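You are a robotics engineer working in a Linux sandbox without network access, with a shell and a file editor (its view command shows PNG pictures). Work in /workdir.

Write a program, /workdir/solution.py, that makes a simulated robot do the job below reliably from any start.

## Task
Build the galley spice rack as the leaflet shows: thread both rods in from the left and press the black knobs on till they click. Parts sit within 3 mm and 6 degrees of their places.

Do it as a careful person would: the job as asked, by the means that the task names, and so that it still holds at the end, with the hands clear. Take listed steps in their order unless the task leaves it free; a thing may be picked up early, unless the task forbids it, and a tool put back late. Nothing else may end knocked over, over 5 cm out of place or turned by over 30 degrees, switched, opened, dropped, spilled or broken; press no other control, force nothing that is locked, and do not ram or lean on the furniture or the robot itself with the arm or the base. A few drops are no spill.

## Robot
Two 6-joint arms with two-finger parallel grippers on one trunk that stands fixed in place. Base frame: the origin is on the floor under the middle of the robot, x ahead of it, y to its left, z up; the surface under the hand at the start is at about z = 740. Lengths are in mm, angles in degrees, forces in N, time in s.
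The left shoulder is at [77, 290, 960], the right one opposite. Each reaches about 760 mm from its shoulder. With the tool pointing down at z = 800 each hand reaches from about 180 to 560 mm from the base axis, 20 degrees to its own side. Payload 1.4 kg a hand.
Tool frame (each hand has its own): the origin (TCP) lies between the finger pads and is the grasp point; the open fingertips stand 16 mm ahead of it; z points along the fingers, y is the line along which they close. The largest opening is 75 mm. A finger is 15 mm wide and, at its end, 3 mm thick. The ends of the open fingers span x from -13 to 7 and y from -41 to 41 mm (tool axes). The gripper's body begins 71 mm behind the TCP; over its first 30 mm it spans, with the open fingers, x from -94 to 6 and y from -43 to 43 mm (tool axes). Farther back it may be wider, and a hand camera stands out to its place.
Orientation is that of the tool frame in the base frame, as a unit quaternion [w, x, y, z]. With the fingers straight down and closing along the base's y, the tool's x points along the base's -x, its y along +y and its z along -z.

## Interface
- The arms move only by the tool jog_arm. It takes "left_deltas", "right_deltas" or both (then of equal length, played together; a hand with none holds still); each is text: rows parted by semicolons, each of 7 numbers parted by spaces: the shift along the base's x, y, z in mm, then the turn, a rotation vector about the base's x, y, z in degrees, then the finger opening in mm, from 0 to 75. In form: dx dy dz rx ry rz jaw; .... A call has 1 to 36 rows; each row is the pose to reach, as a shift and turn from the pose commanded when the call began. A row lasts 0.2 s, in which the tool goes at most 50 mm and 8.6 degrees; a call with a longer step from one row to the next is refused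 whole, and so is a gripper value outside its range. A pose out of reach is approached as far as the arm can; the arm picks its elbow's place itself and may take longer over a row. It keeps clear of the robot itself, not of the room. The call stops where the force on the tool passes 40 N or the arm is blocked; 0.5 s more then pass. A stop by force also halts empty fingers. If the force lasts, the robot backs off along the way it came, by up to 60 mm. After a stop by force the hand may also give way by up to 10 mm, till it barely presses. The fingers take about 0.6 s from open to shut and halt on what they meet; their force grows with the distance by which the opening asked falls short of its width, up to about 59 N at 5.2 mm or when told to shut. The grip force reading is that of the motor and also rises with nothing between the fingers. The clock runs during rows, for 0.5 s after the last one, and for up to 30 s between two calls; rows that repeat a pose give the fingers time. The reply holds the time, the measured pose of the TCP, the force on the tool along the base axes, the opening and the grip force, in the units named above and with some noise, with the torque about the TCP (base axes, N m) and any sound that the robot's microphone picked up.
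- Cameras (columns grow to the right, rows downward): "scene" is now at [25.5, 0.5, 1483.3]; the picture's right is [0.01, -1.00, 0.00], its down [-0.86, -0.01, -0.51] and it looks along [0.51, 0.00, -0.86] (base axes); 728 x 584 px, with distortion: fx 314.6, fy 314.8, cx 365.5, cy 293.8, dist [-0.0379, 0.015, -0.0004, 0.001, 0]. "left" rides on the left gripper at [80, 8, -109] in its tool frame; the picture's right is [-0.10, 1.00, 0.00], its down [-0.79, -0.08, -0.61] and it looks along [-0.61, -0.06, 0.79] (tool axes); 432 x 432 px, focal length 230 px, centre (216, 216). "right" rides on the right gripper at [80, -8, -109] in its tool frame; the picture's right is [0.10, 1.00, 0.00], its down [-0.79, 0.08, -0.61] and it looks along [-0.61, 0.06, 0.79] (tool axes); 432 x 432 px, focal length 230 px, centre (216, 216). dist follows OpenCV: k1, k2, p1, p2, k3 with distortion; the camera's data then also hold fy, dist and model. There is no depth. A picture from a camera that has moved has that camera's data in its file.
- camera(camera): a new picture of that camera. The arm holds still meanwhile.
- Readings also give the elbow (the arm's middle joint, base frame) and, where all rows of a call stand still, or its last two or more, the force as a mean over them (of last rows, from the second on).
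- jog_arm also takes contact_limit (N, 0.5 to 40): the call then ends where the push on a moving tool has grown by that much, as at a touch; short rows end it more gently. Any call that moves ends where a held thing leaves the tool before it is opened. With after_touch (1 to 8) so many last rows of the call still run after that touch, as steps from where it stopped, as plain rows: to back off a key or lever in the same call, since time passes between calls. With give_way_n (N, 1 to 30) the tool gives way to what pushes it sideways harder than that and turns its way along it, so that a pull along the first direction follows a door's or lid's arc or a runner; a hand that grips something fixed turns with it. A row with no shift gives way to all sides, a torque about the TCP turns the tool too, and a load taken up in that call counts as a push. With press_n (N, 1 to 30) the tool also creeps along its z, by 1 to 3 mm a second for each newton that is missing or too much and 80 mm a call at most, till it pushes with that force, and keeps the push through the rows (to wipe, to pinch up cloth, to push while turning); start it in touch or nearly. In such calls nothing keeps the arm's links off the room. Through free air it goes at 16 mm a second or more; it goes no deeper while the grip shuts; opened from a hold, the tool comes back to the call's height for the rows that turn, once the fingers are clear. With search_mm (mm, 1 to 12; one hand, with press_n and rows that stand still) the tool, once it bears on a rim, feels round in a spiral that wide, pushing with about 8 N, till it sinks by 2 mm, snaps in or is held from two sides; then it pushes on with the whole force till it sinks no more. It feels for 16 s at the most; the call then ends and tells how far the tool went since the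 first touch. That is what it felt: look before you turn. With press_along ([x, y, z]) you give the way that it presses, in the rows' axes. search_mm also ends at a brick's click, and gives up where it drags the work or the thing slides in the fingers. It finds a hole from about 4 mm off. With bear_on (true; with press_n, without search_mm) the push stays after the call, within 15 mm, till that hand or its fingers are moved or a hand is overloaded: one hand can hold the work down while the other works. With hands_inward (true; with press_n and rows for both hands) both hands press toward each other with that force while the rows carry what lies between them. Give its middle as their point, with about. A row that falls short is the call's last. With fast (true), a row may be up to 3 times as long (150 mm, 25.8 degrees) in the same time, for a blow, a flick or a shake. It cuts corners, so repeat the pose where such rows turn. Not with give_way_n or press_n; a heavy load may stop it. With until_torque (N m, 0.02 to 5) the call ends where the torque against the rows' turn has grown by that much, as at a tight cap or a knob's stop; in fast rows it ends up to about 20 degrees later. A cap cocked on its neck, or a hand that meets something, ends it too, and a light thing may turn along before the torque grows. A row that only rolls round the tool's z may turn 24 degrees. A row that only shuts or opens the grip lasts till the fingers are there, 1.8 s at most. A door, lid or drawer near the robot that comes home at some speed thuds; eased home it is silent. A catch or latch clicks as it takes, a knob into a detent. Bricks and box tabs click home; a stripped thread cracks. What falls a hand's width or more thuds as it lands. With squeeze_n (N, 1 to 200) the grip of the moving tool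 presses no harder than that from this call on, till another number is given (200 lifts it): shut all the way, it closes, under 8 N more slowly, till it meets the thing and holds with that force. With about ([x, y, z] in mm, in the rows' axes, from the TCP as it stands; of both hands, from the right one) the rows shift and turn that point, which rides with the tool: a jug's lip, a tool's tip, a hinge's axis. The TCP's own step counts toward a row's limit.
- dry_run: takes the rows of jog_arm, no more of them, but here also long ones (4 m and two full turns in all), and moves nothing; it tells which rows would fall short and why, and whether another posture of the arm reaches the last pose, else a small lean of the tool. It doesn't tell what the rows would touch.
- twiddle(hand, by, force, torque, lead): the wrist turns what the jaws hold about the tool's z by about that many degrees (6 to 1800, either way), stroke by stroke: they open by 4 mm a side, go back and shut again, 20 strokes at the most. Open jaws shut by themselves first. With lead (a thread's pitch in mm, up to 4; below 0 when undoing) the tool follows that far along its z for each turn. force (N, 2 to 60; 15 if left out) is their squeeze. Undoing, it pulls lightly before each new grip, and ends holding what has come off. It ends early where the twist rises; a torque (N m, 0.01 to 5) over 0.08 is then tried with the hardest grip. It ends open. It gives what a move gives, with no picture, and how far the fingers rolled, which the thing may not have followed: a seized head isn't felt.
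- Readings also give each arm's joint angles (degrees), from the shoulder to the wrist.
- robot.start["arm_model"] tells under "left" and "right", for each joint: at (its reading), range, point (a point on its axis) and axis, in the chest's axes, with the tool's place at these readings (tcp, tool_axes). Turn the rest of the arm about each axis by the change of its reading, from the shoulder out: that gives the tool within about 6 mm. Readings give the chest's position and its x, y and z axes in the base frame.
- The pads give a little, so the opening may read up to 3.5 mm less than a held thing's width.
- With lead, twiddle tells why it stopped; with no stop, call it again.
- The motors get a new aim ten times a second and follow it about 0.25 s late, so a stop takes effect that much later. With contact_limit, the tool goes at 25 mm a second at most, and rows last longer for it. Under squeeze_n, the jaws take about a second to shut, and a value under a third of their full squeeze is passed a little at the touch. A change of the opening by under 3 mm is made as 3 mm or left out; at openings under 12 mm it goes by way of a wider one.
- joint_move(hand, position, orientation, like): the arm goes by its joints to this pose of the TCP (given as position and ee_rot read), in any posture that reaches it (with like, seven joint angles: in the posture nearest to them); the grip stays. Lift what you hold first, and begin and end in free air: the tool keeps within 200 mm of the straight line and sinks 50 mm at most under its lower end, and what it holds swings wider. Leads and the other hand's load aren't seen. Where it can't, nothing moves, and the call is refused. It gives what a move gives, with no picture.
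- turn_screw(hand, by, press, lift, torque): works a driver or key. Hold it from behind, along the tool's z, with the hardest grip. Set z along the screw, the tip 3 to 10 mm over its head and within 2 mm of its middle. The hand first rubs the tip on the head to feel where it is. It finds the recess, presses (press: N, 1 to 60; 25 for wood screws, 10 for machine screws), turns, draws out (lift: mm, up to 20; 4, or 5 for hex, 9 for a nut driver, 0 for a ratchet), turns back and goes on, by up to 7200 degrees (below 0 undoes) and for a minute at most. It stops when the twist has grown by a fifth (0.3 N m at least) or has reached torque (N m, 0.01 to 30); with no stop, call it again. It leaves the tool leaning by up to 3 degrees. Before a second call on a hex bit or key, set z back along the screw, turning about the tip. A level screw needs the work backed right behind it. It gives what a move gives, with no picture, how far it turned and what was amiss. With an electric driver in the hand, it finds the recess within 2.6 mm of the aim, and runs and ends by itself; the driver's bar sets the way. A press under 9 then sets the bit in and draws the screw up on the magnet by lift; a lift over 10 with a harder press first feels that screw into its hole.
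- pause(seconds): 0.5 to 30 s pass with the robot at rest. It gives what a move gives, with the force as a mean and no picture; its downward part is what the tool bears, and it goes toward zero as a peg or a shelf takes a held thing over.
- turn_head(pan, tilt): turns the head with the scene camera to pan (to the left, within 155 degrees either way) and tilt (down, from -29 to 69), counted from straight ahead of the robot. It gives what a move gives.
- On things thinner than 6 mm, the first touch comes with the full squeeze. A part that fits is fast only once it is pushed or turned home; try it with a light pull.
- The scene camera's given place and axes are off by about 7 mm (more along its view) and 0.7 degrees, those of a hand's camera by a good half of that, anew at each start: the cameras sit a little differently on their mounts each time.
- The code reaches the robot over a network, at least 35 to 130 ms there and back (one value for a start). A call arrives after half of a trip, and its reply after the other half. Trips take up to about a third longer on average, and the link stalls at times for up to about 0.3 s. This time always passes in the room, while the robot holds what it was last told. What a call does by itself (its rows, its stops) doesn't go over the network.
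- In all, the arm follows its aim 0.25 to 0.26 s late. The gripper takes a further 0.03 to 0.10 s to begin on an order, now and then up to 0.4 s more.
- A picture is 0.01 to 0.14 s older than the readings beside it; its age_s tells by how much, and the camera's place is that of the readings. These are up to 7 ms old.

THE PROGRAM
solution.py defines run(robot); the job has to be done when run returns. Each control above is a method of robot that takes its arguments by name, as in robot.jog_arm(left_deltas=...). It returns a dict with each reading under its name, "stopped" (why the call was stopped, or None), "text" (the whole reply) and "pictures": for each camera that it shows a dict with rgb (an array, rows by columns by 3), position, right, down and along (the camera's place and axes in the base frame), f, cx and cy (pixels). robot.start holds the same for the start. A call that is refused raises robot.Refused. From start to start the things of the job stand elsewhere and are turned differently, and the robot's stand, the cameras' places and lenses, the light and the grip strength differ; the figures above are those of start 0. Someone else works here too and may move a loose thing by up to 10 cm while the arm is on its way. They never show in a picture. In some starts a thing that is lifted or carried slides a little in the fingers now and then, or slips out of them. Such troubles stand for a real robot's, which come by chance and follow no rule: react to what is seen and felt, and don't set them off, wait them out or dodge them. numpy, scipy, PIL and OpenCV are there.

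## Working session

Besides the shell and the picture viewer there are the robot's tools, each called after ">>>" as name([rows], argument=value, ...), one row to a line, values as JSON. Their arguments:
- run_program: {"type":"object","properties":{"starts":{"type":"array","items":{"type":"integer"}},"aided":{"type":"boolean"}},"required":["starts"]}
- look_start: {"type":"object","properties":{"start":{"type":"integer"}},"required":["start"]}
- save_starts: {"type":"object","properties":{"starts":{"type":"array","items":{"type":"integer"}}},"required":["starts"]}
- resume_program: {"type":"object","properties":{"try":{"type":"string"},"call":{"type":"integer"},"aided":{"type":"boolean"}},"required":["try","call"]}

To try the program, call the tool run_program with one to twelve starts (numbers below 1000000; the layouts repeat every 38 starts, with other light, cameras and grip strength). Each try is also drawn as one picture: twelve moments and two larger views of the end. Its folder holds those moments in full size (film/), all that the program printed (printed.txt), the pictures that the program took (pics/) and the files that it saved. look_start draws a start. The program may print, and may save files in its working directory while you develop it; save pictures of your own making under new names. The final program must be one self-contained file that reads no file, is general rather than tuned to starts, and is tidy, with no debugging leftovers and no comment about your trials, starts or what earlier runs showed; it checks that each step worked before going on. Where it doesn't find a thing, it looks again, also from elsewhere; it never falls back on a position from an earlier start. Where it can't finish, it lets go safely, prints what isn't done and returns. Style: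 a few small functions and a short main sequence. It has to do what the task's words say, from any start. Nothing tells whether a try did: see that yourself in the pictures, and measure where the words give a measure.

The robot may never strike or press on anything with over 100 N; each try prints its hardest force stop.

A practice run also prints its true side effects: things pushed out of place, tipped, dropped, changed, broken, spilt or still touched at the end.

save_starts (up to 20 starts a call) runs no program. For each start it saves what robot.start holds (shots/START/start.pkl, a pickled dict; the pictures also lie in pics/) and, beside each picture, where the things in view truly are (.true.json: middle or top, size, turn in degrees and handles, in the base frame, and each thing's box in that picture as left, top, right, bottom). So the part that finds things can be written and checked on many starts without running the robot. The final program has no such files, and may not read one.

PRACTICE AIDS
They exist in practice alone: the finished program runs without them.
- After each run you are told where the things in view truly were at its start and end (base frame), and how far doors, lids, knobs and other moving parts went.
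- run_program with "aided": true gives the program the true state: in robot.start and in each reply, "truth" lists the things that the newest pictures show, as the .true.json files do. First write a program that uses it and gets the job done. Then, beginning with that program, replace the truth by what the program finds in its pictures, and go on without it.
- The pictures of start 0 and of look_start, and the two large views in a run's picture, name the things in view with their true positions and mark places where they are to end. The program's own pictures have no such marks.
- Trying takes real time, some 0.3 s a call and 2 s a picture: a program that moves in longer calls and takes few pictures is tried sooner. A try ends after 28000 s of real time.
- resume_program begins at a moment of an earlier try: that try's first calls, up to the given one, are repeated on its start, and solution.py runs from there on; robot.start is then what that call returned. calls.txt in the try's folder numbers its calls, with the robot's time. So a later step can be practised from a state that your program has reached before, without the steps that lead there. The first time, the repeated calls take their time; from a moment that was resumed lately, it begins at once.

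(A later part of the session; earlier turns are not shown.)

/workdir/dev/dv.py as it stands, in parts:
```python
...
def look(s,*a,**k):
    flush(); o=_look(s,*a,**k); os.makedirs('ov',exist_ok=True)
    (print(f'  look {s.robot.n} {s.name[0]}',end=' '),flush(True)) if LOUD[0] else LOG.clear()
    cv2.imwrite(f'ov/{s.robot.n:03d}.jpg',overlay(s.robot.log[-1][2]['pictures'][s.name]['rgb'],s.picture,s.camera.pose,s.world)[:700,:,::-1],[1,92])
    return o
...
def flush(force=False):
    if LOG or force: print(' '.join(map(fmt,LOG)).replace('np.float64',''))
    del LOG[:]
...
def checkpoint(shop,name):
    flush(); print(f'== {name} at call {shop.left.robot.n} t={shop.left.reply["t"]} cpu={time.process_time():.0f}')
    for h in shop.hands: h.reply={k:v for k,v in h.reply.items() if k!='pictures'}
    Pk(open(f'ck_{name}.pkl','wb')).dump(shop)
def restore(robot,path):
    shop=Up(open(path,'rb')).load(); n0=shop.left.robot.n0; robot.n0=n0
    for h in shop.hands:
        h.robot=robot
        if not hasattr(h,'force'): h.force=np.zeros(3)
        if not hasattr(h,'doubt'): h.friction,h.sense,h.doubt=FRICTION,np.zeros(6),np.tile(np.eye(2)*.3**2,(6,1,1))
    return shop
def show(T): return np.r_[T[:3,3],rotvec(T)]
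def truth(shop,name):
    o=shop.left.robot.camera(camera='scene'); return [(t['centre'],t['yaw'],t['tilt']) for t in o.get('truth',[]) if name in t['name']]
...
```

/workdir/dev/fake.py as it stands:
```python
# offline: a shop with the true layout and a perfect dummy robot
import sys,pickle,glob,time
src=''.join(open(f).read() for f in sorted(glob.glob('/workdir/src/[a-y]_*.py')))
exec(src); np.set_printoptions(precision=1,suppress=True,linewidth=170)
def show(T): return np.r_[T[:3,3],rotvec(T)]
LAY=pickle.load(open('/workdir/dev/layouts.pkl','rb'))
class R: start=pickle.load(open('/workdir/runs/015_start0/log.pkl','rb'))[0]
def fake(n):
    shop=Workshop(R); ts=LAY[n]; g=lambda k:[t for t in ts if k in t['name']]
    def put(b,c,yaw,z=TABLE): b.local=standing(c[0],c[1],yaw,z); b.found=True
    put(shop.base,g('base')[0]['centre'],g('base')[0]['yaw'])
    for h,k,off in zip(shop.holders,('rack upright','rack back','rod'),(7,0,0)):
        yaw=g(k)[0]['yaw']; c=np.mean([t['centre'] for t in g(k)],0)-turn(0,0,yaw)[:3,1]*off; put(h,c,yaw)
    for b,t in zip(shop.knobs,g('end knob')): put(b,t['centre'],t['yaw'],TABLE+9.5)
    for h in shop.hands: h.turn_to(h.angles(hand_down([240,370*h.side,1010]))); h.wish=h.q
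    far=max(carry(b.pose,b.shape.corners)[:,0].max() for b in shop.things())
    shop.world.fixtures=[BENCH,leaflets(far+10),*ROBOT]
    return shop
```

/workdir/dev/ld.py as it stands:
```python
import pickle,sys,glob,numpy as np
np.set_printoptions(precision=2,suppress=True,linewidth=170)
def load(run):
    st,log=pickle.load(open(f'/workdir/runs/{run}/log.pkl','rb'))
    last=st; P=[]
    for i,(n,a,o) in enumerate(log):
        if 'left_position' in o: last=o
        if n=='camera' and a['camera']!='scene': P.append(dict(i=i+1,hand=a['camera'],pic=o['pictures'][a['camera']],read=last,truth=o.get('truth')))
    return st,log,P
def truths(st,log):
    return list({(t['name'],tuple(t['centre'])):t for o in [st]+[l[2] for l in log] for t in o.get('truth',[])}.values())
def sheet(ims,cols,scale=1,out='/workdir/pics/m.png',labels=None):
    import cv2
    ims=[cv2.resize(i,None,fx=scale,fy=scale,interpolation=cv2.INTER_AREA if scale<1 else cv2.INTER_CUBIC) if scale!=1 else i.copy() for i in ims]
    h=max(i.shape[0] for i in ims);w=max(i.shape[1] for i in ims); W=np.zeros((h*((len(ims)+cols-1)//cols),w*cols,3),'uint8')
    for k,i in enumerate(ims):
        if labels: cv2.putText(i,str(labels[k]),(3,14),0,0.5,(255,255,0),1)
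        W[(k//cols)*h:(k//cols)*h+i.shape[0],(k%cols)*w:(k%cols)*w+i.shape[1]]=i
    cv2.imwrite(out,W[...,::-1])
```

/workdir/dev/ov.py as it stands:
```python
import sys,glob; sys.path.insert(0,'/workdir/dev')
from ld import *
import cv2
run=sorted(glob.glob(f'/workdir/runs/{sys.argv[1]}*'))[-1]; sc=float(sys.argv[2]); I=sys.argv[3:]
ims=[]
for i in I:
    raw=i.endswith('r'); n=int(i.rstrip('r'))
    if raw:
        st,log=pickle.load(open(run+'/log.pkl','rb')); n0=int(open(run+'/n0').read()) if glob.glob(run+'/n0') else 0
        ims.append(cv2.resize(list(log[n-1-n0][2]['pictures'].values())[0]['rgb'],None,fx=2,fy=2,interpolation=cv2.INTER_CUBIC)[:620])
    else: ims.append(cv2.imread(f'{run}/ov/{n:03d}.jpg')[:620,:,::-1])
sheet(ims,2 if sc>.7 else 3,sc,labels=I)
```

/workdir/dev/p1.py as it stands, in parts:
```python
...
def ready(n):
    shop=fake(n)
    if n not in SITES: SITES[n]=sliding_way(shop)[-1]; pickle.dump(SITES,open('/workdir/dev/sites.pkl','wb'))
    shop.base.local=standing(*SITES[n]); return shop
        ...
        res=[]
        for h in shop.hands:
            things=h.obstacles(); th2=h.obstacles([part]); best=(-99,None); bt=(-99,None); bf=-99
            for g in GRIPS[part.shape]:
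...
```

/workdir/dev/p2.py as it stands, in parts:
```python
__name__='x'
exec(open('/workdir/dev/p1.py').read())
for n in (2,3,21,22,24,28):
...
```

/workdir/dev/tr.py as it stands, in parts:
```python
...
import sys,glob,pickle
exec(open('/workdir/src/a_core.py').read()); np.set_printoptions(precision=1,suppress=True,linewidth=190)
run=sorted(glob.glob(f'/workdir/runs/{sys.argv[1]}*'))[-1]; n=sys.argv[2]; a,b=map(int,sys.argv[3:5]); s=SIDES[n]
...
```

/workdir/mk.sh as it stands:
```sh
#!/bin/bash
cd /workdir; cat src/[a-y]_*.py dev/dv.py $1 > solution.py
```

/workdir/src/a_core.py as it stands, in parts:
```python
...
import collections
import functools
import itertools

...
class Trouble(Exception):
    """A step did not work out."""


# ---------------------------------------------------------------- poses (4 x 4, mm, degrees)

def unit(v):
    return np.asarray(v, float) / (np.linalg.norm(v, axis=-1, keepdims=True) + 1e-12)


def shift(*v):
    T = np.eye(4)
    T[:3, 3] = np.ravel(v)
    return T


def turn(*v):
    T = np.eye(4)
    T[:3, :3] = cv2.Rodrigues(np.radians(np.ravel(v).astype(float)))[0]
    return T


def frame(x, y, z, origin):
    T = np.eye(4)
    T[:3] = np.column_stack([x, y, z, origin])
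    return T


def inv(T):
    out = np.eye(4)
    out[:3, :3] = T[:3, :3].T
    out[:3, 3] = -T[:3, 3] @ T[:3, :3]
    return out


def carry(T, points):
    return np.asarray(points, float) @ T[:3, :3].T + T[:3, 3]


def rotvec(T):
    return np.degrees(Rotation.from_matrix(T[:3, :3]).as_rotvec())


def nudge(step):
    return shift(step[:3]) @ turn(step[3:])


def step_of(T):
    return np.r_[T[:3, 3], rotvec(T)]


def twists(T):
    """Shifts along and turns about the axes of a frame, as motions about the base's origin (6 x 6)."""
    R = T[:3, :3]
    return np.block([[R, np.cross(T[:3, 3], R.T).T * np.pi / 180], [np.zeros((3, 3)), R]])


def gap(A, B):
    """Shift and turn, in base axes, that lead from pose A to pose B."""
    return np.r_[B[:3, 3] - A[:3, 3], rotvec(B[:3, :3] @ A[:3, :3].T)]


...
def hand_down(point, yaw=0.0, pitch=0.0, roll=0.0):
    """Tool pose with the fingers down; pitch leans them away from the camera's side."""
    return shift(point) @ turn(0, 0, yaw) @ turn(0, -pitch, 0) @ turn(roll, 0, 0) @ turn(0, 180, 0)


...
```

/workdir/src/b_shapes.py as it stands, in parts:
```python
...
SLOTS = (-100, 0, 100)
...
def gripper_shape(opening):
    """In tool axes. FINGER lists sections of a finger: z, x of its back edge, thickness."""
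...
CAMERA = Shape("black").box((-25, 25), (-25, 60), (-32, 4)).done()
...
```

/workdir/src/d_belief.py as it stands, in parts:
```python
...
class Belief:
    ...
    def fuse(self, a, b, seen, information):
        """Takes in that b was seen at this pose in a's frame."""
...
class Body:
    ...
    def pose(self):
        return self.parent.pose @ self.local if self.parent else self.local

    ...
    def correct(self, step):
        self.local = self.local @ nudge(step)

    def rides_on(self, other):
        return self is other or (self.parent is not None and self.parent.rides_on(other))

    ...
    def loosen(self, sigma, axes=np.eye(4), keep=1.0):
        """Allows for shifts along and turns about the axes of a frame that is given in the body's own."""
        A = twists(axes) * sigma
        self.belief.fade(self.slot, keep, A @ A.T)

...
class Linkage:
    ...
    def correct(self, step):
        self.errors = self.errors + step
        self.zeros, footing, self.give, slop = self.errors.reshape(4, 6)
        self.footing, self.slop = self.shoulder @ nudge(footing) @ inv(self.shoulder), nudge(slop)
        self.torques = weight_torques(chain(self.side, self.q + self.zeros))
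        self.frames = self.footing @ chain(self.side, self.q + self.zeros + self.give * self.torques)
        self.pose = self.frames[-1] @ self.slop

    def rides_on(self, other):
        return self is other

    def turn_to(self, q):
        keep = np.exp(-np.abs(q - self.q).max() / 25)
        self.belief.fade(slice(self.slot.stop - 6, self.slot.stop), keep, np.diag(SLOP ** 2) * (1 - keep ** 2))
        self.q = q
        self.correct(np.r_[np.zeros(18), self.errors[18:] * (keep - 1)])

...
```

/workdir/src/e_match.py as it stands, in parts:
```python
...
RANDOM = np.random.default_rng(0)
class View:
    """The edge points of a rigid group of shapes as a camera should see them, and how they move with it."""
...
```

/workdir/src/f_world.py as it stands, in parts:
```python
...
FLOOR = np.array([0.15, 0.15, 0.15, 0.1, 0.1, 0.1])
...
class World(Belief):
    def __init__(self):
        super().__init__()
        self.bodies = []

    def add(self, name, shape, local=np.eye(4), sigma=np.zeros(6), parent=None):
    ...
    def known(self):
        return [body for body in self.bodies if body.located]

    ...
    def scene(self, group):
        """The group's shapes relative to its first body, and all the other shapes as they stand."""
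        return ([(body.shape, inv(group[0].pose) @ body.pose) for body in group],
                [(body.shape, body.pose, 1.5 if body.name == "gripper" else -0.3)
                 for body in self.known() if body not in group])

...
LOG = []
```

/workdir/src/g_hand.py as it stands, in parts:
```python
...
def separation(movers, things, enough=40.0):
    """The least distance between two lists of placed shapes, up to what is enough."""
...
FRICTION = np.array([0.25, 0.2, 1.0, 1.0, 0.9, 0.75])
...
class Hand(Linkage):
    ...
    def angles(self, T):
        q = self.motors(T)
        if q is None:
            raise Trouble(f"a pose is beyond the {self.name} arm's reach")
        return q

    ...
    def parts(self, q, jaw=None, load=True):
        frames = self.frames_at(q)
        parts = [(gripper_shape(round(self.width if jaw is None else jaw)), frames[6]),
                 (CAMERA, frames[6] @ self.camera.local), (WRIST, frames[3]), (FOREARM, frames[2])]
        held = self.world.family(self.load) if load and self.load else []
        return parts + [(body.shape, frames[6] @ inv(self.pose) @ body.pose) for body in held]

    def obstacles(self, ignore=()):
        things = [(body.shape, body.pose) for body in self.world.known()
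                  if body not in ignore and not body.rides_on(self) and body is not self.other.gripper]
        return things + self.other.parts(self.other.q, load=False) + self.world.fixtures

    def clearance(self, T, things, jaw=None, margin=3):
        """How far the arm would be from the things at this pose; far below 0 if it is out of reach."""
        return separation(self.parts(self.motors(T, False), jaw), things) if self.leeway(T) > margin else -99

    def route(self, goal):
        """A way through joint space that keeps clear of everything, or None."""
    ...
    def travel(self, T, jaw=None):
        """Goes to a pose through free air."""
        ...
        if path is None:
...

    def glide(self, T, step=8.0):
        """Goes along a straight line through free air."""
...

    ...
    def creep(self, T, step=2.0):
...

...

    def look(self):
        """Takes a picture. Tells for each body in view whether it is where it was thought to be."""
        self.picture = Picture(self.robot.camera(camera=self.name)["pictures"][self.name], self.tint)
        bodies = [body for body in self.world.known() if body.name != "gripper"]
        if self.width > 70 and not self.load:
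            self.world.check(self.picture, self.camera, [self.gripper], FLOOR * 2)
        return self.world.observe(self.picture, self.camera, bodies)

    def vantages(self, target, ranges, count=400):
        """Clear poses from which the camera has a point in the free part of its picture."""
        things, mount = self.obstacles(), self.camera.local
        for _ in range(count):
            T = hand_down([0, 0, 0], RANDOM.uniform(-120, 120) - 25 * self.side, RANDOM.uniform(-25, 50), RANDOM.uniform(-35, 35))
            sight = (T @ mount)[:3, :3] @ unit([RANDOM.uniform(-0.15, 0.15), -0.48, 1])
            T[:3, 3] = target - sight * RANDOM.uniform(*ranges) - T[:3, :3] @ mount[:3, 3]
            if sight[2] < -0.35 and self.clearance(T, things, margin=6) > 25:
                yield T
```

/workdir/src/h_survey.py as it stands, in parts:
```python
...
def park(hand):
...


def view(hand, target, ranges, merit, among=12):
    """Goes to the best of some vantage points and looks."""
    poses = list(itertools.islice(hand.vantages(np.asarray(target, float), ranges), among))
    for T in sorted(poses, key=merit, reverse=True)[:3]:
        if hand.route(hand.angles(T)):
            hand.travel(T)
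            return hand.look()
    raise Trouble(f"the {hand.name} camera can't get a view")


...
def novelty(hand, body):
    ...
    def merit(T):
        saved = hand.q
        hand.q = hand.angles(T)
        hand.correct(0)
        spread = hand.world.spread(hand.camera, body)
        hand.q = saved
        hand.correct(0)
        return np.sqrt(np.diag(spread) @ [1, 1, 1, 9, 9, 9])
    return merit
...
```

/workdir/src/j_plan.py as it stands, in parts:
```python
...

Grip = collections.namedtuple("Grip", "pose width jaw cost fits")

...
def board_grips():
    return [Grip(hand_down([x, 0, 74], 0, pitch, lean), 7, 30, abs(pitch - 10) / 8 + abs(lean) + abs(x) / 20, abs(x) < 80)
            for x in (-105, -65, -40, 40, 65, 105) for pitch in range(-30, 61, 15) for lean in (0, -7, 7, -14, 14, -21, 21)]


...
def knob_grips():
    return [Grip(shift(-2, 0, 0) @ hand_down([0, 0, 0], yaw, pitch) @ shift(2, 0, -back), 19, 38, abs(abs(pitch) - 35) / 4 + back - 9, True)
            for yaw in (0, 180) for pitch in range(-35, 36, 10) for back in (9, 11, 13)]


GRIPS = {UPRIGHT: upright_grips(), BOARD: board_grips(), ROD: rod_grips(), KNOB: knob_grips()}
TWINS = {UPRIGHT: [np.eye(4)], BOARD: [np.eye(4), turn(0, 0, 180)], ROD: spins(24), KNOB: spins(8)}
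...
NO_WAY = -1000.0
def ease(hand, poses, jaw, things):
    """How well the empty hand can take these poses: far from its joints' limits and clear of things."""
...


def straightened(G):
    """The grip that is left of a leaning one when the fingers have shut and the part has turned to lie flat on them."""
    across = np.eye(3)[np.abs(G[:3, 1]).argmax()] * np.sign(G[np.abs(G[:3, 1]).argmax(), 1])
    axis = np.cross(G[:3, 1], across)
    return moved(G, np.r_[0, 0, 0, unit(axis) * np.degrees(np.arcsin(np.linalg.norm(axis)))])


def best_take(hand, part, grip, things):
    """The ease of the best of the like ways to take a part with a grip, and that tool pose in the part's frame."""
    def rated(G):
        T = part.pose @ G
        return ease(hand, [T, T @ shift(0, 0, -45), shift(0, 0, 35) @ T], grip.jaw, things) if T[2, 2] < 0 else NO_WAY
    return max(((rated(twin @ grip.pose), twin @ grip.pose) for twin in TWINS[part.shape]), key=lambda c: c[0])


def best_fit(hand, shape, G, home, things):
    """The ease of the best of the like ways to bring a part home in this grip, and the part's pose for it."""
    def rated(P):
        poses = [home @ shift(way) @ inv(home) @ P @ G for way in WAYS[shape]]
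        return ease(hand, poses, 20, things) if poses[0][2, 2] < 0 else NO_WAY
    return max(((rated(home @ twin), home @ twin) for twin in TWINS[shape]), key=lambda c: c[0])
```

```bash
cd /workdir
python3 - <<'EOF'
import re
p='/workdir/src/j_plan.py'; s=open(p).read()
s=s.replace("for x in (-105, -65, -40, 40, 65, 105) for pitch in range(-30, 61, 15) for lean in (0, -7, 7, -14, 14, -21, 21)]",
 "for x in (-105, -70, -40, 40, 70, 105) for pitch in (-20, 0, 15, 30, 45, 60, 70) for lean in range(-20, 21, 5)]")
s=s.replace('''    return [Grip(shift(-2, 0, 0) @ hand_down([0, 0, 0], yaw, pitch) @ shift(2, 0, -back), 19, 38, abs(abs(pitch) - 35) / 4 + back - 9, True)
            for yaw in (0, 180) for pitch in range(-35, 36, 10) for back in (9, 11, 13)]''',
'''    return [Grip(hand_down([x, 0, 0], yaw, pitch) @ shift(2, 0, -back), 19, 38, abs(abs(pitch) - 35) / 4 + back - 11 - x, True)
            for x in (-2, -6) for yaw in (0, 180) for pitch in range(-35, 36, 10) for back in (9, 11, 13)]''')
s+='''

def best_way(shop, part, home, fitters):
    """The hand and the grip to take a part with: if possible one in which it can be brought home."""
    ways = []
    for hand in shop.hands:
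        things, others = hand.obstacles(alone=True), hand.obstacles([part], alone=True)
        for grip in GRIPS[part.shape]:
            taking, G = best_take(hand, part, grip, things)
            fitting = NO_WAY
            if taking > 0 and grip.fits and hand in fitters:
                fitting = best_fit(hand, part.shape, straightened(grip.pose), home, others)[0]
            direct = min(taking, fitting) - grip.cost
            ways.append((max(direct, taking - grip.cost - 20 - 5 * grip.fits) + RANDOM.normal(0, 0.3), hand, grip._replace(pose=G)))
    return max(ways, key=lambda way: way[0])


def hand_parts(hand, G, jaw):
    return [(gripper_shape(jaw), G), (CAMERA, G @ hand.camera.local)]


def meeting(giver, home):
    """A pose at which the giver can offer its part, and the grip with which the other hand takes it for fitting."""
    taker, part = giver.other, giver.load
    held, things = inv(part.local), taker.obstacles([part], alone=True)
    grips = [grip._replace(pose=twin @ grip.pose) for grip in GRIPS[part.shape]
             if grip.fits and grip.cost < 6 and best_fit(taker, part.shape, grip.pose, home, things)[0] > 20
             for twin in TWINS[part.shape]]
    grips = [grip for grip in grips
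             if separation(hand_parts(taker, grip.pose, grip.jaw), hand_parts(giver, held, grip.jaw), 20) > 18]
    offers = []
    for _ in range(4000 if grips else 0):
        grip = grips[RANDOM.integers(len(grips))]
        T = hand_down([0, 0, 0], *RANDOM.uniform([-140, -45, -60], [140, 80, 60]))
        T[:3, 3] = RANDOM.uniform([280, -130, 900], [460, 130, 1020]) - carry(T @ part.local, part.shape.middle)
        P = T @ part.local @ grip.pose
        leeway = giver.leeway(T)
        if leeway > 8:
            offers.append((min(leeway, taker.leeway(P), taker.leeway(P @ shift(0, 0, -70)), 25) - grip.cost, T, P, grip))
    best = (0, None, None)
    for score, T, P, grip in sorted(offers, key=lambda offer: -offer[0])[:40]:
        if score > 0:
            own, other = giver.parts(giver.angles(T)), taker.parts(taker.angles(P), grip.jaw)
            if separation(own + other, things, 30) > 25:
                best = max(best, (score + separation(own[:4], other, 50) / 2 - 10, T, grip), key=lambda c: c[0])
    if best[1] is None:
        raise Trouble(f"the {part.name} can't be handed over")
    return best[1:]
'''
open(p,'w').write(s)

p='/workdir/src/g_hand.py'; s=open(p).read()
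s=s.replace('''    def obstacles(self, ignore=()):
        things = [(body.shape, body.pose) for body in self.world.known()
                  if body not in ignore and not body.rides_on(self) and body is not self.other.gripper]
        return things + self.other.parts(self.other.q, load=False) + self.world.fixtures
''','''    def obstacles(self, ignore=(), alone=False):
        things = [(body.shape, body.pose) for body in self.world.known()
                  if body not in ignore and not body.rides_on(self) and body is not self.other.gripper]
        return things + ([] if alone else self.other.parts(self.other.q, load=False)) + self.world.fixtures

    @contextlib.contextmanager
    def imagined(self, T):
        """For a while the belief has the tool at this pose."""
        real, self.q = self.q, self.angles(T)
        self.correct(0)
        yield
        self.q = real
        self.correct(0)
''')
s=s.replace('''        bodies = [body for body in self.world.known() if body.name != "gripper"]
''','''        bodies = [body for body in self.world.known() if body.name != "gripper"]
        self.world.screens = self.other.parts(self.other.q)[1:4]
''')
s=s.replace('''        things, mount = self.obstacles(), self.camera.local
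''','''        things, arm, mount = self.obstacles(), self.other.parts(self.other.q, load=False), self.camera.local
''')
s=s.replace('''            if sight[2] < -0.35 and self.clearance(T, things, margin=6) > 25:''','''            if sight[2] < -0.35 and self.clearance(T, things, margin=6) > 25 and self.clearance(T, arm) > 39:''')
open(p,'w').write(s)

p='/workdir/src/f_world.py'; s=open(p).read()
s=s.replace("        self.bodies = []\n","        self.bodies, self.fixtures, self.screens = [], [], []\n")
s=s.replace('''                 for body in self.known() if body not in group])''','''                 for body in self.known() if body not in group] + [(*placed, 0) for placed in self.screens])''')
open(p,'w').write(s)

p='/workdir/src/h_survey.py'; s=open(p).read()
s=s.replace('''        saved = hand.q
        hand.q = hand.angles(T)
        hand.correct(0)
        spread = hand.world.spread(hand.camera, body)
        hand.q = saved
        hand.correct(0)
        return np.sqrt(np.diag(spread) @ [1, 1, 1, 9, 9, 9])''','''        with hand.imagined(T):
            return np.diag(hand.world.spread(hand.camera, body)) @ [1, 1, 1, 9, 9, 9]''')
open(p,'w').write(s)
s=open('/workdir/src/a_core.py').read().replace("import functools\n","import contextlib\nimport functools\n"); open('/workdir/src/a_core.py','w').write(s)
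p='/workdir/dev/dv.py'; s=open(p).read()
s=s.replace("    for h in shop.hands:\n        h.robot=robot","    shop.world.screens=[]\n    for h in shop.hands:\n        h.robot=robot")
open(p,'w').write(s)
EOF
cat > src/k_take.py <<'EOF'


# ---------------------------------------------------------------- taking parts up

HELD = np.array([1.2, 0.25, 1.2, 0.4, 1.5, 0.4])
SLIPPED = np.array([2.5, 0, 2.5, 0, 3, 0])


def close_on(hand, part, grip):
    """Brings the open fingers round a part and shuts them."""
    for back in (80, 35, 0):
        T = part.pose @ grip.pose @ shift(0, 0, -back)
        if back == 80:
            hand.travel(T if hand.leeway(T) > 2 else T @ shift(0, 0, 35), grip.jaw)
        else:
            hand.glide(T, 5)
        if back and not hand.look().get(part):
            raise Lost(part)
    hand.poise(part.pose @ grip.pose, within=(1, 1, 1))
    if np.linalg.norm(gap(hand.pose, part.pose @ grip.pose)[:3]) > 4:
        raise Trouble(f"the fingers don't get round the {part.name}")
    if not grip.width - 3.5 < hand.grip(0) < grip.width + 1.5:
        hand.grip(grip.jaw)
        raise Trouble(f"the {part.name} is not between the fingers")
    hand.hold(part, inv(part.pose) @ hand.pose, grip)


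def take(hand, part, grip):
    close_on(hand, part, grip)
    hand.creep(shift(0, 0, 32) @ hand.pose, 3)


def let_go(hand, jaw, way):
    """Opens the fingers and draws them away by a shift in base axes."""
    hand.grip(jaw)
    hand.load = None
    hand.creep(shift(way) @ hand.pose, 4)


def hand_over(giver, home):
    part, jaw = giver.load, giver.hold_grip.jaw
    T, grip = meeting(giver, home)
    giver.travel(T)
    part.loosen(SLIPPED, inv(part.local))
    close_on(giver.other, part, grip)
    let_go(giver, jaw + 10, -45 * giver.pose[:3, 2])
    park(giver)


# ---------------------------------------------------------------- bringing a held part to its place

class Fitting:
    """A held part and its home on the rack. Offsets, tilts and forces are those of one of its points, in the rack's axes."""

    def __init__(self, hand, rack, home, point):
        self.hand, self.part, self.rack, self.home, self.point = hand, hand.load, rack, home, np.array(point, float)

    @property
    def place(self):
        return self.rack.pose @ shift(carry(self.home, self.point))

    @property
    def tip(self):
        return carry(self.part.local, self.point)

    @property
    def offset(self):
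        return carry(inv(self.place) @ self.part.pose, self.point)

    def tool(self, offset, tilt=(0, 0, 0)):
        return self.place @ shift(offset) @ turn(tilt) @ inv(self.place) @ self.rack.pose @ self.home @ inv(self.part.local)

    def poise(self, offset, tilt=(0, 0, 0), within=(1, 1, 1)):
        self.hand.poise(self.tool(offset, tilt), self.tip, within, self.place)

    def push(self, *stages, step=1.5):
        """Each stage is an offset, a tilt and a force. Tells the offset that was reached."""
        self.hand.push(*[(self.tool(offset, tilt), self.place[:3, :3] @ force) for offset, tilt, force in stages],
                       point=self.tip, step=step)
        LOG.append(('say', 'at', self.offset.round(1), rotvec(inv(self.rack.pose @ self.home) @ self.part.pose).round(1)))
        return self.offset

    def doubt(self, spread, weights):
        """How unsure the offset is, weighted along the rack's axes."""
        J = np.linalg.solve(twists(shift(self.place[:3, 3]) @ turn(rotvec(self.rack.pose))), twists(self.part.pose))
        return np.sqrt(np.diag(J @ spread @ J.T) @ weights)

    def left_after(self, eye, T, target, spread):
        """The spread that would be left after a look from a pose."""
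        world, noise = eye.world, np.diag(FLOOR ** 2)
        with eye.imagined(T):
            for body in (self.part, target):
                seen = View(eye.picture, eye.camera.pose, body.pose, *world.scene([body]))
                A = np.linalg.solve(twists(self.part.pose), twists(body.pose))
                noise = noise + A @ np.linalg.inv(seen.across.T @ (seen.across * seen.weight[:, None]) + np.eye(6) * 1e-3) @ A.T
        return spread - spread @ np.linalg.solve(spread + noise, spread)

    def watch(self, target, weights, enough):
        """The other hand's camera measures where the part is against its target, from as many places as it takes."""
        eye, world = self.hand.other, self.hand.world
        self.part.loosen(SLIPPED, inv(self.part.local))
        world.screens = self.hand.parts(self.hand.q)[1:4]
        for count in range(4):
            spread = world.spread(target, self.part)
            LOG.append(('say', 'doubt', self.doubt(spread, weights)))
            if self.doubt(spread, weights) < enough:
                return
            eye.jaw = 75
            seen = view(eye, carry(self.part.pose, self.point), (150, 260),
                        lambda T: -self.doubt(self.left_after(eye, T, target, spread), weights), 30)
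            if not seen.get(target) and seen.get(target) is not None:
                raise Lost(target)
            if not seen.get(self.part):
                self.part.loosen(SLIPPED * 2, inv(self.part.local))
        if not seen.get(self.part):
            raise Trouble(f"the {self.part.name} is not in the fingers as it should be")
EOF
cat > src/l_fit.py <<'EOF'


# ---------------------------------------------------------------- fitting the parts

LEVEL = NONE = np.zeros(3)


def feel_in(fit, side, end):
    """Dips a corner of the tenon into the slot, slides it to the slot's corner and rights the upright there."""
    way, tilt = np.array([side, end, 1]), np.array([-end, side, 1])
    fit.poise(way * [-2.8, -2.5, 19], tilt * [5, 7, 0], (1, 1.5, 1))
    offset = fit.push((way * [-2.8, -2.5, 14.5], tilt * [5, 7, 0], way * [0, 0, -1]),
                      (way * [0.7, 0.5, 13], tilt * [5, 7, 0], way * [0.8, 0.5, -1]))
    for k in range(5):
        if k and offset[2] < 11.5:
            return fit.push((offset * [1, 1, 0], LEVEL, [0, 0, -3]))[2] < 3
        if offset[2] > 14.5 and (offset * way)[:2].max() > 3:
            break
        goal, force = way * [0.7, 1.5, offset[2] - 1.5], way * [0.7, 0.9 + 0.25 * k, -1]
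        offset = fit.push(*[(goal, tilt * [4, 3, twist * min(k, 2)], force) for twist in (0.8, -0.8, 0)])
    return False


def fit_upright(shop, hand, home):
    for attempt in range(6):
        wanted = carry(inv(shop.base.pose), shop.site)
        side, end = np.where(wanted[:2] < 0, -1, 1) * [(1, 1), (-1, 1), (1, -1)][attempt % 3]
        fit = Fitting(hand, shop.base, home, [4.3 * side, -6 + 19.5 * end, -16])
        hover = fit.tool([0, 0, 26], [-5 * end, 7 * side, 0])
        hand.glide(hover) if attempt else hand.travel(hover)
        fit.watch(shop.base, [1, 1, 0.3, 0, 0, 0.3], 0.6)
        if feel_in(fit, side, end):
            return
        fit.push((fit.offset * [1, 1, 0] + [0, 0, 28], LEVEL, NONE))
        shop.base.loosen([3, 3, 0, 0, 0, 1.5])
    raise Trouble("the upright doesn't go into its slot")


def settle(shop, hand, home, play):
    """Lets go of a part and makes sure by sight that it sits at its home."""
    part = hand.load
    shop.base.local = shop.base.local @ shift((inv(shop.base.pose) @ part.pose @ inv(home))[:3, 3] * [1, 1, 0])
    shop.base.loosen([2, 2, 0, 0, 0, 1.5])
    part.put(home, [1, 1, 2, 2, 2, 1.5], shop.base)
    let_go(hand, hand.hold_grip.jaw, [0, 0, 45])
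    seen = hand.other.look()
    miss = step_of(inv(home) @ part.local)
    LOG.append(('say', 'seated', miss))
    if not seen.get(part) or np.abs(miss).max() > 3:
        raise Trouble(f"the {part.name} doesn't sit at its place")
    shop.world.fuse(shop.base, part, home, np.diag(1 / np.square(play)))


def fetch(shop, parts, home, fitters):
    """Gets one of these parts into a hand that can fit it. Gives that hand and the part's home on the rack."""
    for _ in range(4):
        hand = next((hand for hand in shop.hands if hand.load), None)
        if hand is None:
            (_, hand, grip), part = max(((best_way(shop, part, shop.base.pose @ home, fitters), part) for part in parts), key=lambda c: c[0][0])
            LOG.append(('say', 'take', part.name, hand.name, _, show(grip.pose)))
            park(hand.other)
            take(hand, part, grip)
            continue
        things = hand.obstacles(alone=True)
        score, P = best_fit(hand, hand.load.shape, inv(hand.load.local), shop.base.pose @ home, things)
        if score > 0 and hand in fitters and hand.hold_grip.fits:
            return hand, inv(shop.base.pose) @ P
        hand_over(hand, shop.base.pose @ home)
    raise Trouble("no grip was found")
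EOF
python3 - <<'EOF'
p='/workdir/src/g_hand.py'; s=open(p).read()
s=s.replace('''    def look(self):''','''    def hold(self, part, G, grip):
        """Notes that the fingers have shut on a part at G: it now lies flat and midway between them."""
        G = straightened(G)
        G[:3, 3] += G[:3, 1] * ((grip.pose[:3, 3] - G[:3, 3]) @ G[:3, 1])
        part.put(inv(G), HELD, self, G)
        self.load, self.hold_grip = part, grip

    def look(self):''')
open(p,'w').write(s)
p='/workdir/src/a_core.py'; s=open(p).read()
s=s.replace('''    """A step did not work out."""
''','''    """A step did not work out."""


class Lost(Trouble):
    """A thing is not where it was thought to be."""

    def __init__(self, body):
        super().__init__(f"the {body.name} is not where it was")
        self.body = body
''')
open(p,'w').write(s)
p='/workdir/src/j_plan.py'; s=open(p).read()
print(s[s.index('def straightened'):s.index('def best_take')])
EOF
cat > dev/e7.py <<'EOF'
def main(robot):
    shop=restore(robot,'/workdir/runs/022_start0/ck_base.pkl'); L,R=shop.hands; shop.site=shop.base.pose[:3,3].copy()
    for h in shop.hands: h.doubt[:,0,0]+=1; h.friction=FRICTION; h.look()
    todo=list(shop.uprights)
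    for x in SLOTS[::-1]:
        hand,home=fetch(shop,todo,shift(x,0,18),shop.hands); todo.remove(hand.load)
        fit_upright(shop,hand,home); settle(shop,hand,home,[.2,.3,.2,.5,.8,.4]); flush(); print(truth(shop,'upright'),truth(shop,'base'))
    checkpoint(shop,'uprights')
EOF
./mk.sh dev/e7.py
```

```text
def straightened(G):
    """The grip that is left of a leaning one when the fingers have shut and the part has turned to lie flat on them."""
    across = np.eye(3)[np.abs(G[:3, 1]).argmax()] * np.sign(G[np.abs(G[:3, 1]).argmax(), 1])
    axis = np.cross(G[:3, 1], across)
    return moved(G, np.r_[0, 0, 0, unit(axis) * np.degrees(np.arcsin(np.linalg.norm(axis)))])
```

```bash
cd /workdir; python3 - <<'EOF'
p='/workdir/src/j_plan.py'; s=open(p).read()
a=s.index('Grip = collections'); b=s.index('GRIPS = ')
s=s[:a]+'''class Grip(collections.namedtuple("Grip", "pose lean width jaw cost fits")):
    """A tool pose in a part's frame. The tool may come with a lean; the part then turns as the fingers shut."""

    @property
    def taken(self):
        return self.pose @ turn(self.lean, 0, 0)

    def twins(self, shape):
        return [self._replace(pose=twin @ self.pose) for twin in TWINS[shape]]


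def spins(n):
    return [turn(360 * k / n, 0, 0) for k in range(n)]


def upright_grips():
    return [Grip(hand_down([0, -6, 72], yaw, pitch), lean, 9, 28, abs(pitch - 10) / 8 + abs(lean), True)
            for yaw in (90, -90) for pitch in (-25, -10, 0, 10, 20, 30, 40) for lean in (0, -7, 7)]


def board_grips():
    return [Grip(hand_down([x, 0, 74], 0, pitch), lean, 7, 30, abs(pitch - 10) / 8 + abs(lean) * 0.6 + abs(x) / 20, abs(x) < 80)
            for x in (-105, -70, -40, 40, 70, 105) for pitch in (-20, 0, 15, 30, 45, 60, 70) for lean in range(-20, 21, 5)]


def rod_grips():
    return [Grip(hand_down([x, 0, 0], yaw, pitch) @ shift(0, 0, -5), 0, 9.6, 26, abs(pitch - 10) / 8 + abs(x) / 30, x < -50)
            for x in (-92, -40, 0, 30, 48) for yaw in (0, 180) for pitch in range(-30, 46, 15)]


def knob_grips():
    return [Grip(hand_down([x, 0, 0], yaw, pitch) @ shift(2, 0, -back), 0, 19, 38, abs(abs(pitch) - 35) / 4 + back - 11 - x, True)
            for x in (-2, -6) for yaw in (0, 180) for pitch in range(-35, 36, 10) for back in (9, 11, 13)]


'''+s[b:]
a=s.index('def straightened'); b=s.index('def best_fit')
s=s[:a]+'''def best_take(hand, part, grip, things):
    """The best of a grip's twins to take a part with, after its ease."""
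    def rated(twin):
        T = part.pose @ twin.taken
        return ease(hand, [T, T @ shift(0, 0, -45), shift(0, 0, 35) @ T], grip.jaw, things) if T[2, 2] < 0 else NO_WAY
    return max(((rated(twin), twin) for twin in grip.twins(part.shape)), key=lambda c: c[0])


'''+s[b:]
s=s.replace("taking, G = best_take(","taking, twin = best_take(").replace("straightened(grip.pose)","grip.pose").replace("hand, grip._replace(pose=G)))","hand, twin))")
s=s.replace('''    grips = [grip._replace(pose=twin @ grip.pose) for grip in GRIPS[part.shape]
             if grip.fits and grip.cost < 6 and best_fit(taker, part.shape, grip.pose, home, things)[0] > 20
             for twin in TWINS[part.shape]]''','''    grips = [twin for grip in GRIPS[part.shape]
             if grip.fits and not grip.lean and best_fit(taker, part.shape, grip.pose, home, things)[0] > 20
             for twin in grip.twins(part.shape)]''')
open(p,'w').write(s)
p='/workdir/src/g_hand.py'; s=open(p).read()
a=s.index('    def hold('); b=s.index('    def look(')
s=s[:a]+'''    def hold(self, part, grip):
        """Notes that the fingers have shut on a part, which now lies flat and midway between them."""
        G = grip.pose @ nudge(step_of(inv(part.pose @ grip.taken) @ self.pose) * [1, 0, 1, 0, 1, 0])
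        part.put(inv(G), [1.2, 0.25, 1.2, 0.4, 1.5, 0.4], self, G)
        self.load, self.hold_grip = part, grip

'''+s[b:]
open(p,'w').write(s)
p='/workdir/src/k_take.py'; s=open(p).read()
s=s.replace("HELD = np.array([1.2, 0.25, 1.2, 0.4, 1.5, 0.4])\n","").replace("part.pose @ grip.pose","part.pose @ grip.taken").replace("hand.hold(part, inv(part.pose) @ hand.pose, grip)","hand.hold(part, grip)")
open(p,'w').write(s)
EOF
./mk.sh dev/e7.py
```

```text
(no output)
```

>>> resume_program(try="022_start0", call=101, aided=true)

```text
start 0: the program ran to its end; ended at 325 s after 12 calls; force stops 0; side effects: sr upright3 is still touched; picture: runs/031_start0/film.png
truly, at the start (base frame, mm): spice rack base middle [385.0, 5.0, 749.0], turned 62.0 degrees; rack upright middle [469.0, 289.0, 797.0], turned -104.0 degrees; rack upright middle [457.0, 239.0, 797.0], turned -104.0 degrees; rack upright middle [444.0, 188.0, 797.0], turned -104.0 degrees; rack back board middle [598.0, 96.0, 788.0], turned -89.0 degrees; guard rail rod middle [559.0, -191.0, 761.0], turned -72.0 degrees; guard rail rod middle [605.0, -177.0, 761.0], turned -72.0 degrees; rail end knob middle [353.0, -186.0, 750.0], turned 58.0 degrees; rail end knob middle [393.0, -256.0, 750.0], turned 80.0 degrees; upright holder middle [450.0, 241.0, 751.0], turned -104.0 degrees; rail rest middle [581.0, -182.0, 751.0], turned -72.0 degrees; back board holder middle [598.0, 96.0, 752.0], turned -89.0 degrees; power outlet middle [515.0, 380.0, 760.0], turned -90.0 degrees; battery gauge middle [430.0, 440.0, 759.0], turned -90.0 degrees; charging outlet middle [515.0, 450.0, 760.0], turned -90.0 degrees; dimmer knob middle [590.0, 380.0, 750.0], turned -90.0 degrees
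truly, at the end (base frame, mm): spice rack base middle [277.0, 3.0, 749.0], turned -89.0 degrees; rack upright middle [469.0, 289.0, 797.0], turned -105.0 degrees; rack upright middle [456.0, 239.0, 797.0], turned -105.0 degrees; rack upright middle [270.0, -107.0, 821.0], turned -90.0 degrees; rack back board middle [598.0, 96.0, 788.0], turned -89.0 degrees; guard rail rod middle [559.0, -191.0, 761.0], turned -72.0 degrees; guard rail rod middle [605.0, -177.0, 761.0], turned -72.0 degrees; rail end knob middle [353.0, -186.0, 750.0], turned 58.0 degrees; rail end knob middle [393.0, -256.0, 750.0], turned 80.0 degrees; rail rest middle [581.0, -182.0, 751.0], turned -72.0 degrees; back board holder middle [598.0, 96.0, 752.0], turned -89.0 degrees; upright holder middle [449.0, 241.0, 751.0], turned -105.0 degrees
  look 102 l gripper:0.66/63/0.1 base:0.60/103/1.7 upright h:0.65/39/1.5 rod rest:0.48/34/0.7 rod:0.65/24/0.3 upright:0.76/22/0.2 rod:0.63/17/0.1 upright:0.76/13/0.0 back boar:0.51/13/0.3 board hol:0.52/7/0.1
  look 103 r gripper:0.93/62/0.0 base:0.60/100/1.2 board hol:0.87/52/0.5 rod rest:0.50/15/0.0 knob:0.87/14/0.1 back boar:0.76/14/0.0 rod:0.70/13/0.2 rod:0.65/12/0.1
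[take upright left 34.31 [   0.     -6.     72.   -122.05  122.05   10.68]]
  look 106 l upright:0.83/135/1.1 upright h:0.77/104/0.3 upright:0.75/99/0.0 rod rest:0.53/58/0.6 board hol:0.83/57/0.1 upright:0.80/51/0.0 back boar:0.69/47/0.4 rod:0.40/36/0.2 rod:0.52/35/0.2 base:0.78/10/0.1
  look 108 l upright:0.80/176/0.7 upright:0.82/153/0.3 upright h:0.78/121/0.2 upright:0.84/75/0.2 rod rest:0.53/61/1.3 board hol:0.78/45/0.1 back boar:0.66/45/0.1 rod:0.45/38/0.2 base:0.43/38/0.3 rod:0.43/35/0.2
[poise 1 [-0.4 -0.9 -0.2]] [push [ 3.77 -2.63  3.33]] [doubt 7.54]
Traceback (most recent call last):
  File "solution.py", line 1646, in run
    try: main(robot)
         ~~~~^^^^^^^
  File "solution.py", line 1659, in main
    fit_upright(shop,hand,home); settle(shop,hand,home,[.2,.3,.2,.5,.8,.4]); flush(); print(truth(shop,'upright'),truth(shop,'base'))
    ~~~~~~~~~~~^^^^^^^^^^^^^^^^
  File "solution.py", line 1538, in fit_upright
    fit.watch(shop.base, [1, 1, 0.3, 0, 0, 0.3], 0.6)
    ~~~~~~~~~^^^^^^^^^^^^^^^^^^^^^^^^^^^^^^^^^^^^^^^^
  File "solution.py", line 1500, in watch
    seen = view(eye, carry(self.part.pose, self.point), (150, 260),
  File "solution.py", line 1130, in view
    raise Trouble(f"the {hand.name} camera can't get a view")
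<run_path>.Trouble: the right camera can't get a view
```

```bash
cd /workdir; export OMP_NUM_THREADS=1; cat > dev/p3.py <<'EOF'
__name__='x'
exec(open('/workdir/dev/p1.py').read())
shop=ready(0); L,R=shop.hands; u=shop.uprights[0]
for x in (100,0,-100):
    T=shop.base.pose@shift(x,0,44)@hand_down([0,-6,72],90,10); L.turn_to(L.angles(T)); L.wish=L.q; L.gripper.shape=gripper_shape(8); L.width=8
    u.put(inv(hand_down([0,-6,72],90,10)),np.ones(6),L); L.load=u
    tgt=carry(shop.base.pose,[x,0,22]); t=time.time()
    for rg in ((150,260),(200,330)):
        vs=list(R.vantages(tgt,rg,1000)); print(x,rg,len(vs),time.time()-t,[R.route(R.angles(T)) is not None for T in vs[:6]])
        print(np.array([(T@R.camera.local)[:3,3]-tgt for T in vs[:6]]).round())
EOF
python3 dev/p3.py; python3 dev/ov.py 031 1 102 103 108
```

```text
100 (150, 260) 0 1.824575662612915 []
[]
100 (200, 330) 2 3.276764392852783 [True, True]
[[  63. -262.  115.]
 [  21. -193.  264.]]
0 (150, 260) 0 1.5390033721923828 []
[]
0 (200, 330) 5 2.7714452743530273 [True, True, True, True, True]
[[  93. -253.  156.]
 [-118. -141.  266.]
 [   2. -263.  154.]
 [   7. -294.  148.]
 [ 145. -236.  177.]]
-100 (150, 260) 0 1.162121057510376 []
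[]
-100 (200, 330) 2 2.134047269821167 [True, True]
[[ 100. -261.  136.]
 [ 132. -241.  146.]]
```

View /workdir/pics/m.png

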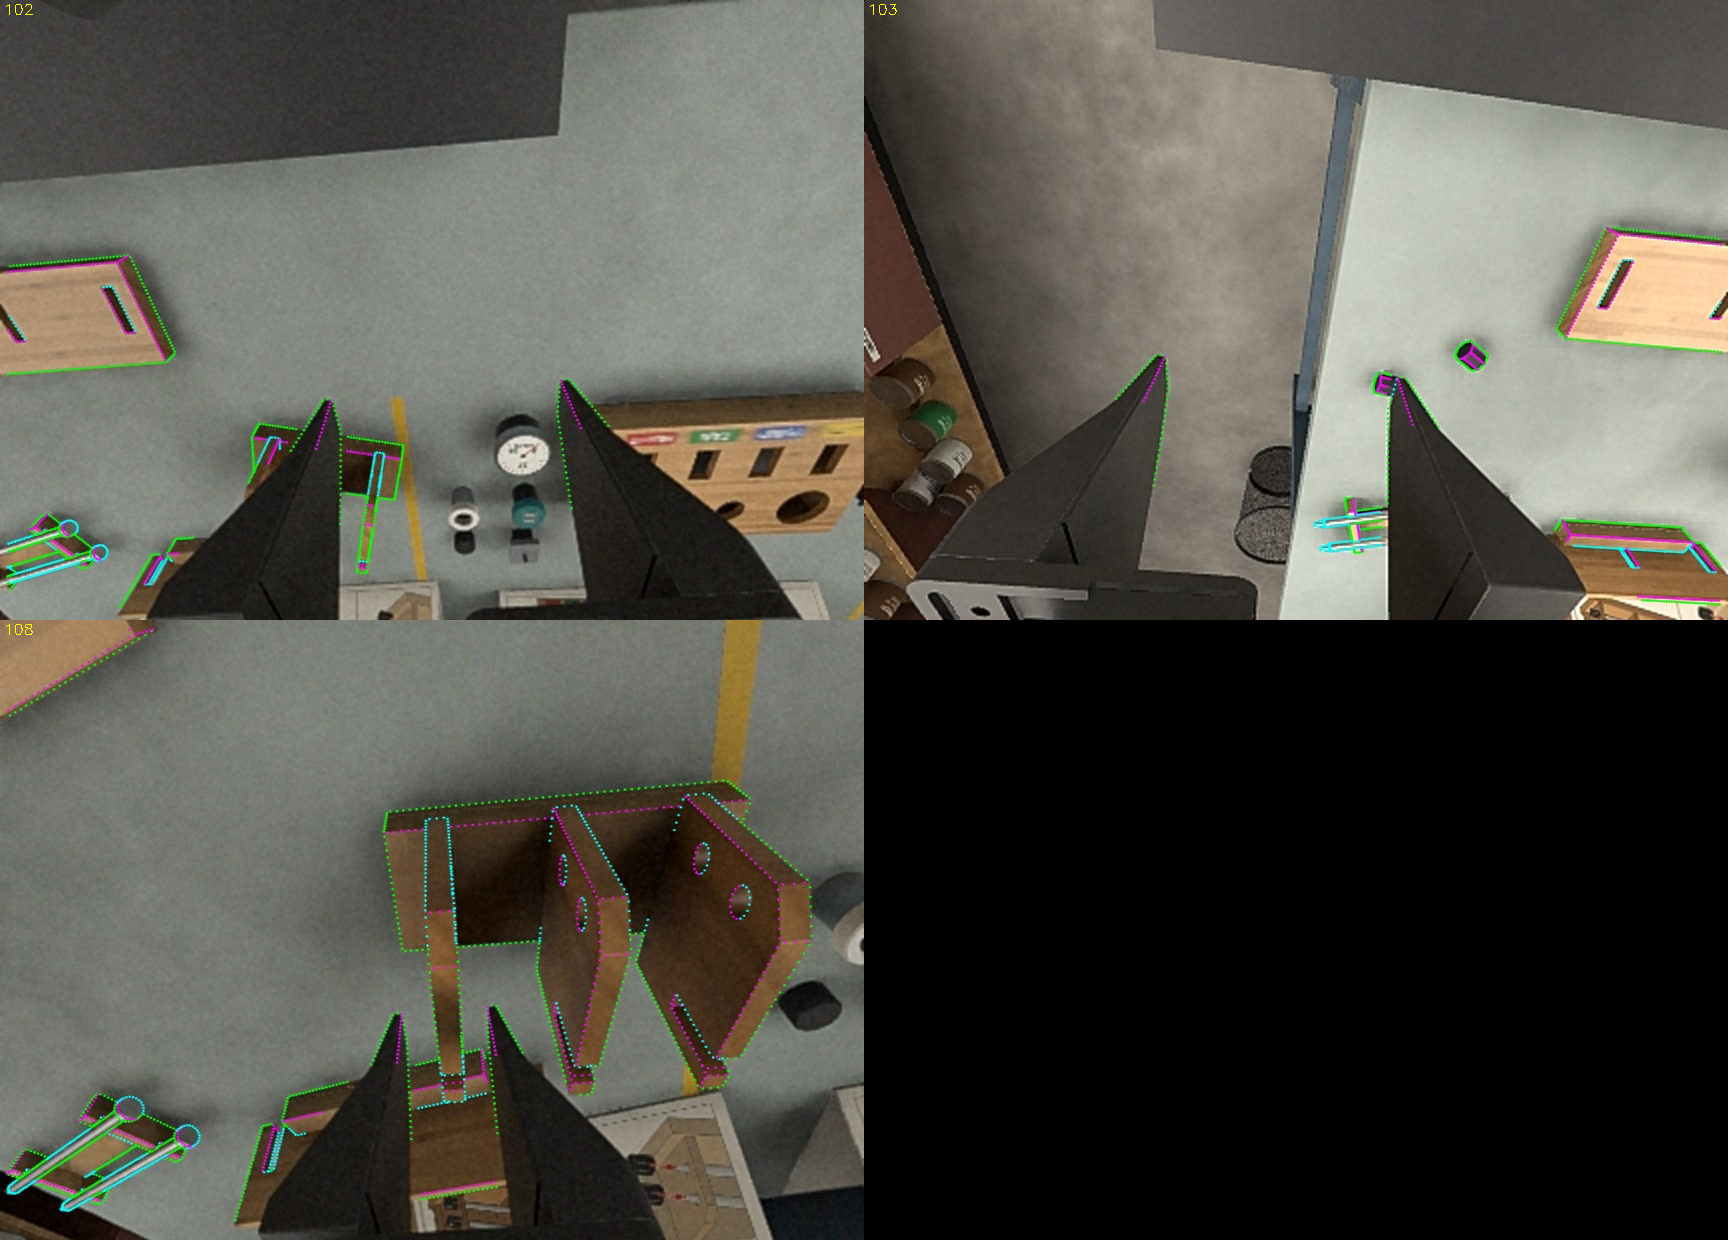

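```bash
cd /workdir; export OMP_NUM_THREADS=1; python3 - <<'EOF'
p='/workdir/src/g_hand.py'; s=open(p).read()
a=s.index('    def vantages(')
s=s[:a]+'''    def vantages(self, target, ranges, aside):
        """Clear poses from which the camera has a point in the free part of its picture, off its middle by up to aside."""
        things, arm, mount = self.obstacles(alone=True), self.other.parts(self.other.q, load=False), self.camera.local
        for k in range(4000):
            T = hand_down([0, 0, 0], *RANDOM.uniform([-140, -35, -50], [140, 60, 50]))
            sight = (T @ mount)[:3, :3] @ unit([0, -0.45, 1] + RANDOM.uniform(-1, 1, 3) * [aside, aside / 2, 0])
            T[:3, 3] = target - sight * (RANDOM.uniform(*ranges) + k / 50) - T[:3, :3] @ mount[:3, 3]
            if sight[2] < -0.3 and self.clearance(T, arm, margin=6) > 35 and self.clearance(T, things) > 25:
                yield T
'''
open(p,'w').write(s)
p='/workdir/src/h_survey.py'; s=open(p).read()
s=s.replace("def view(hand, target, ranges, merit, among=12):","def view(hand, target, ranges, merit, among=12, aside=0.15):").replace("np.asarray(target, float), ranges)","np.asarray(target, float), ranges, aside)")
open(p,'w').write(s)
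p='/workdir/src/k_take.py'; s=open(p).read()
s=s.replace("(150, 260),","(160, 290),").replace("weights), 30)","weights), 25, 0.6)")
open(p,'w').write(s)
EOF
sed -i 's/for rg in ((150,260),(200,330)):/for rg in ((160,290),):/; s/vs=list(R.vantages(tgt,rg,1000))/vs=list(itertools.islice(R.vantages(tgt,rg,.6),25))/' dev/p3.py; python3 dev/p3.py
```

```text
100 (160, 290) 25 1.4961183071136475 [True, True, True, True, True, True]
[[ -46. -197.  209.]
 [ 118. -108.  245.]
 [ -51. -167.  191.]
 [  42. -162.  185.]
 [ -37. -145.  245.]
 [  58. -125.  234.]]
0 (160, 290) 25 0.956672191619873 [True, True, True, True, True, True]
[[-100. -189.  190.]
 [ -36. -127.  212.]
 [  -3. -271.  121.]
 [  83. -131.  213.]
 [  -9. -214.  196.]
 [  42. -269.   94.]]
-100 (160, 290) 25 0.7439963817596436 [True, True, True, True, True, True]
[[ -40. -244.  144.]
 [ -10. -214.  198.]
 [ -46. -249.  131.]
 [ -24. -251.  110.]
 [  -1. -178.  185.]
 [ -13. -241.  119.]]
```

```bash
cd /workdir; python3 - <<'EOF'
p='/workdir/dev/dv.py'; s=open(p).read()
s=s.replace("""(print(f'  look {s.robot.n} {s.name[0]}',end=' '),flush(True)) if LOUD[0] else LOG.clear()""",
"""LOG[:]=[l for l in LOG if LOUD[0]>1 or (LOUD[0] and l[0]!='gripper' and l[3]>(90 if l[2]>.5 else 25) or l[0] in LOUD[1:])]; print(f'  look {s.robot.n} {s.name[0]}',end=' '); flush(True)""")
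open(p,'w').write(s)
EOF
./mk.sh dev/e7.py
```

```text
(no output)
```

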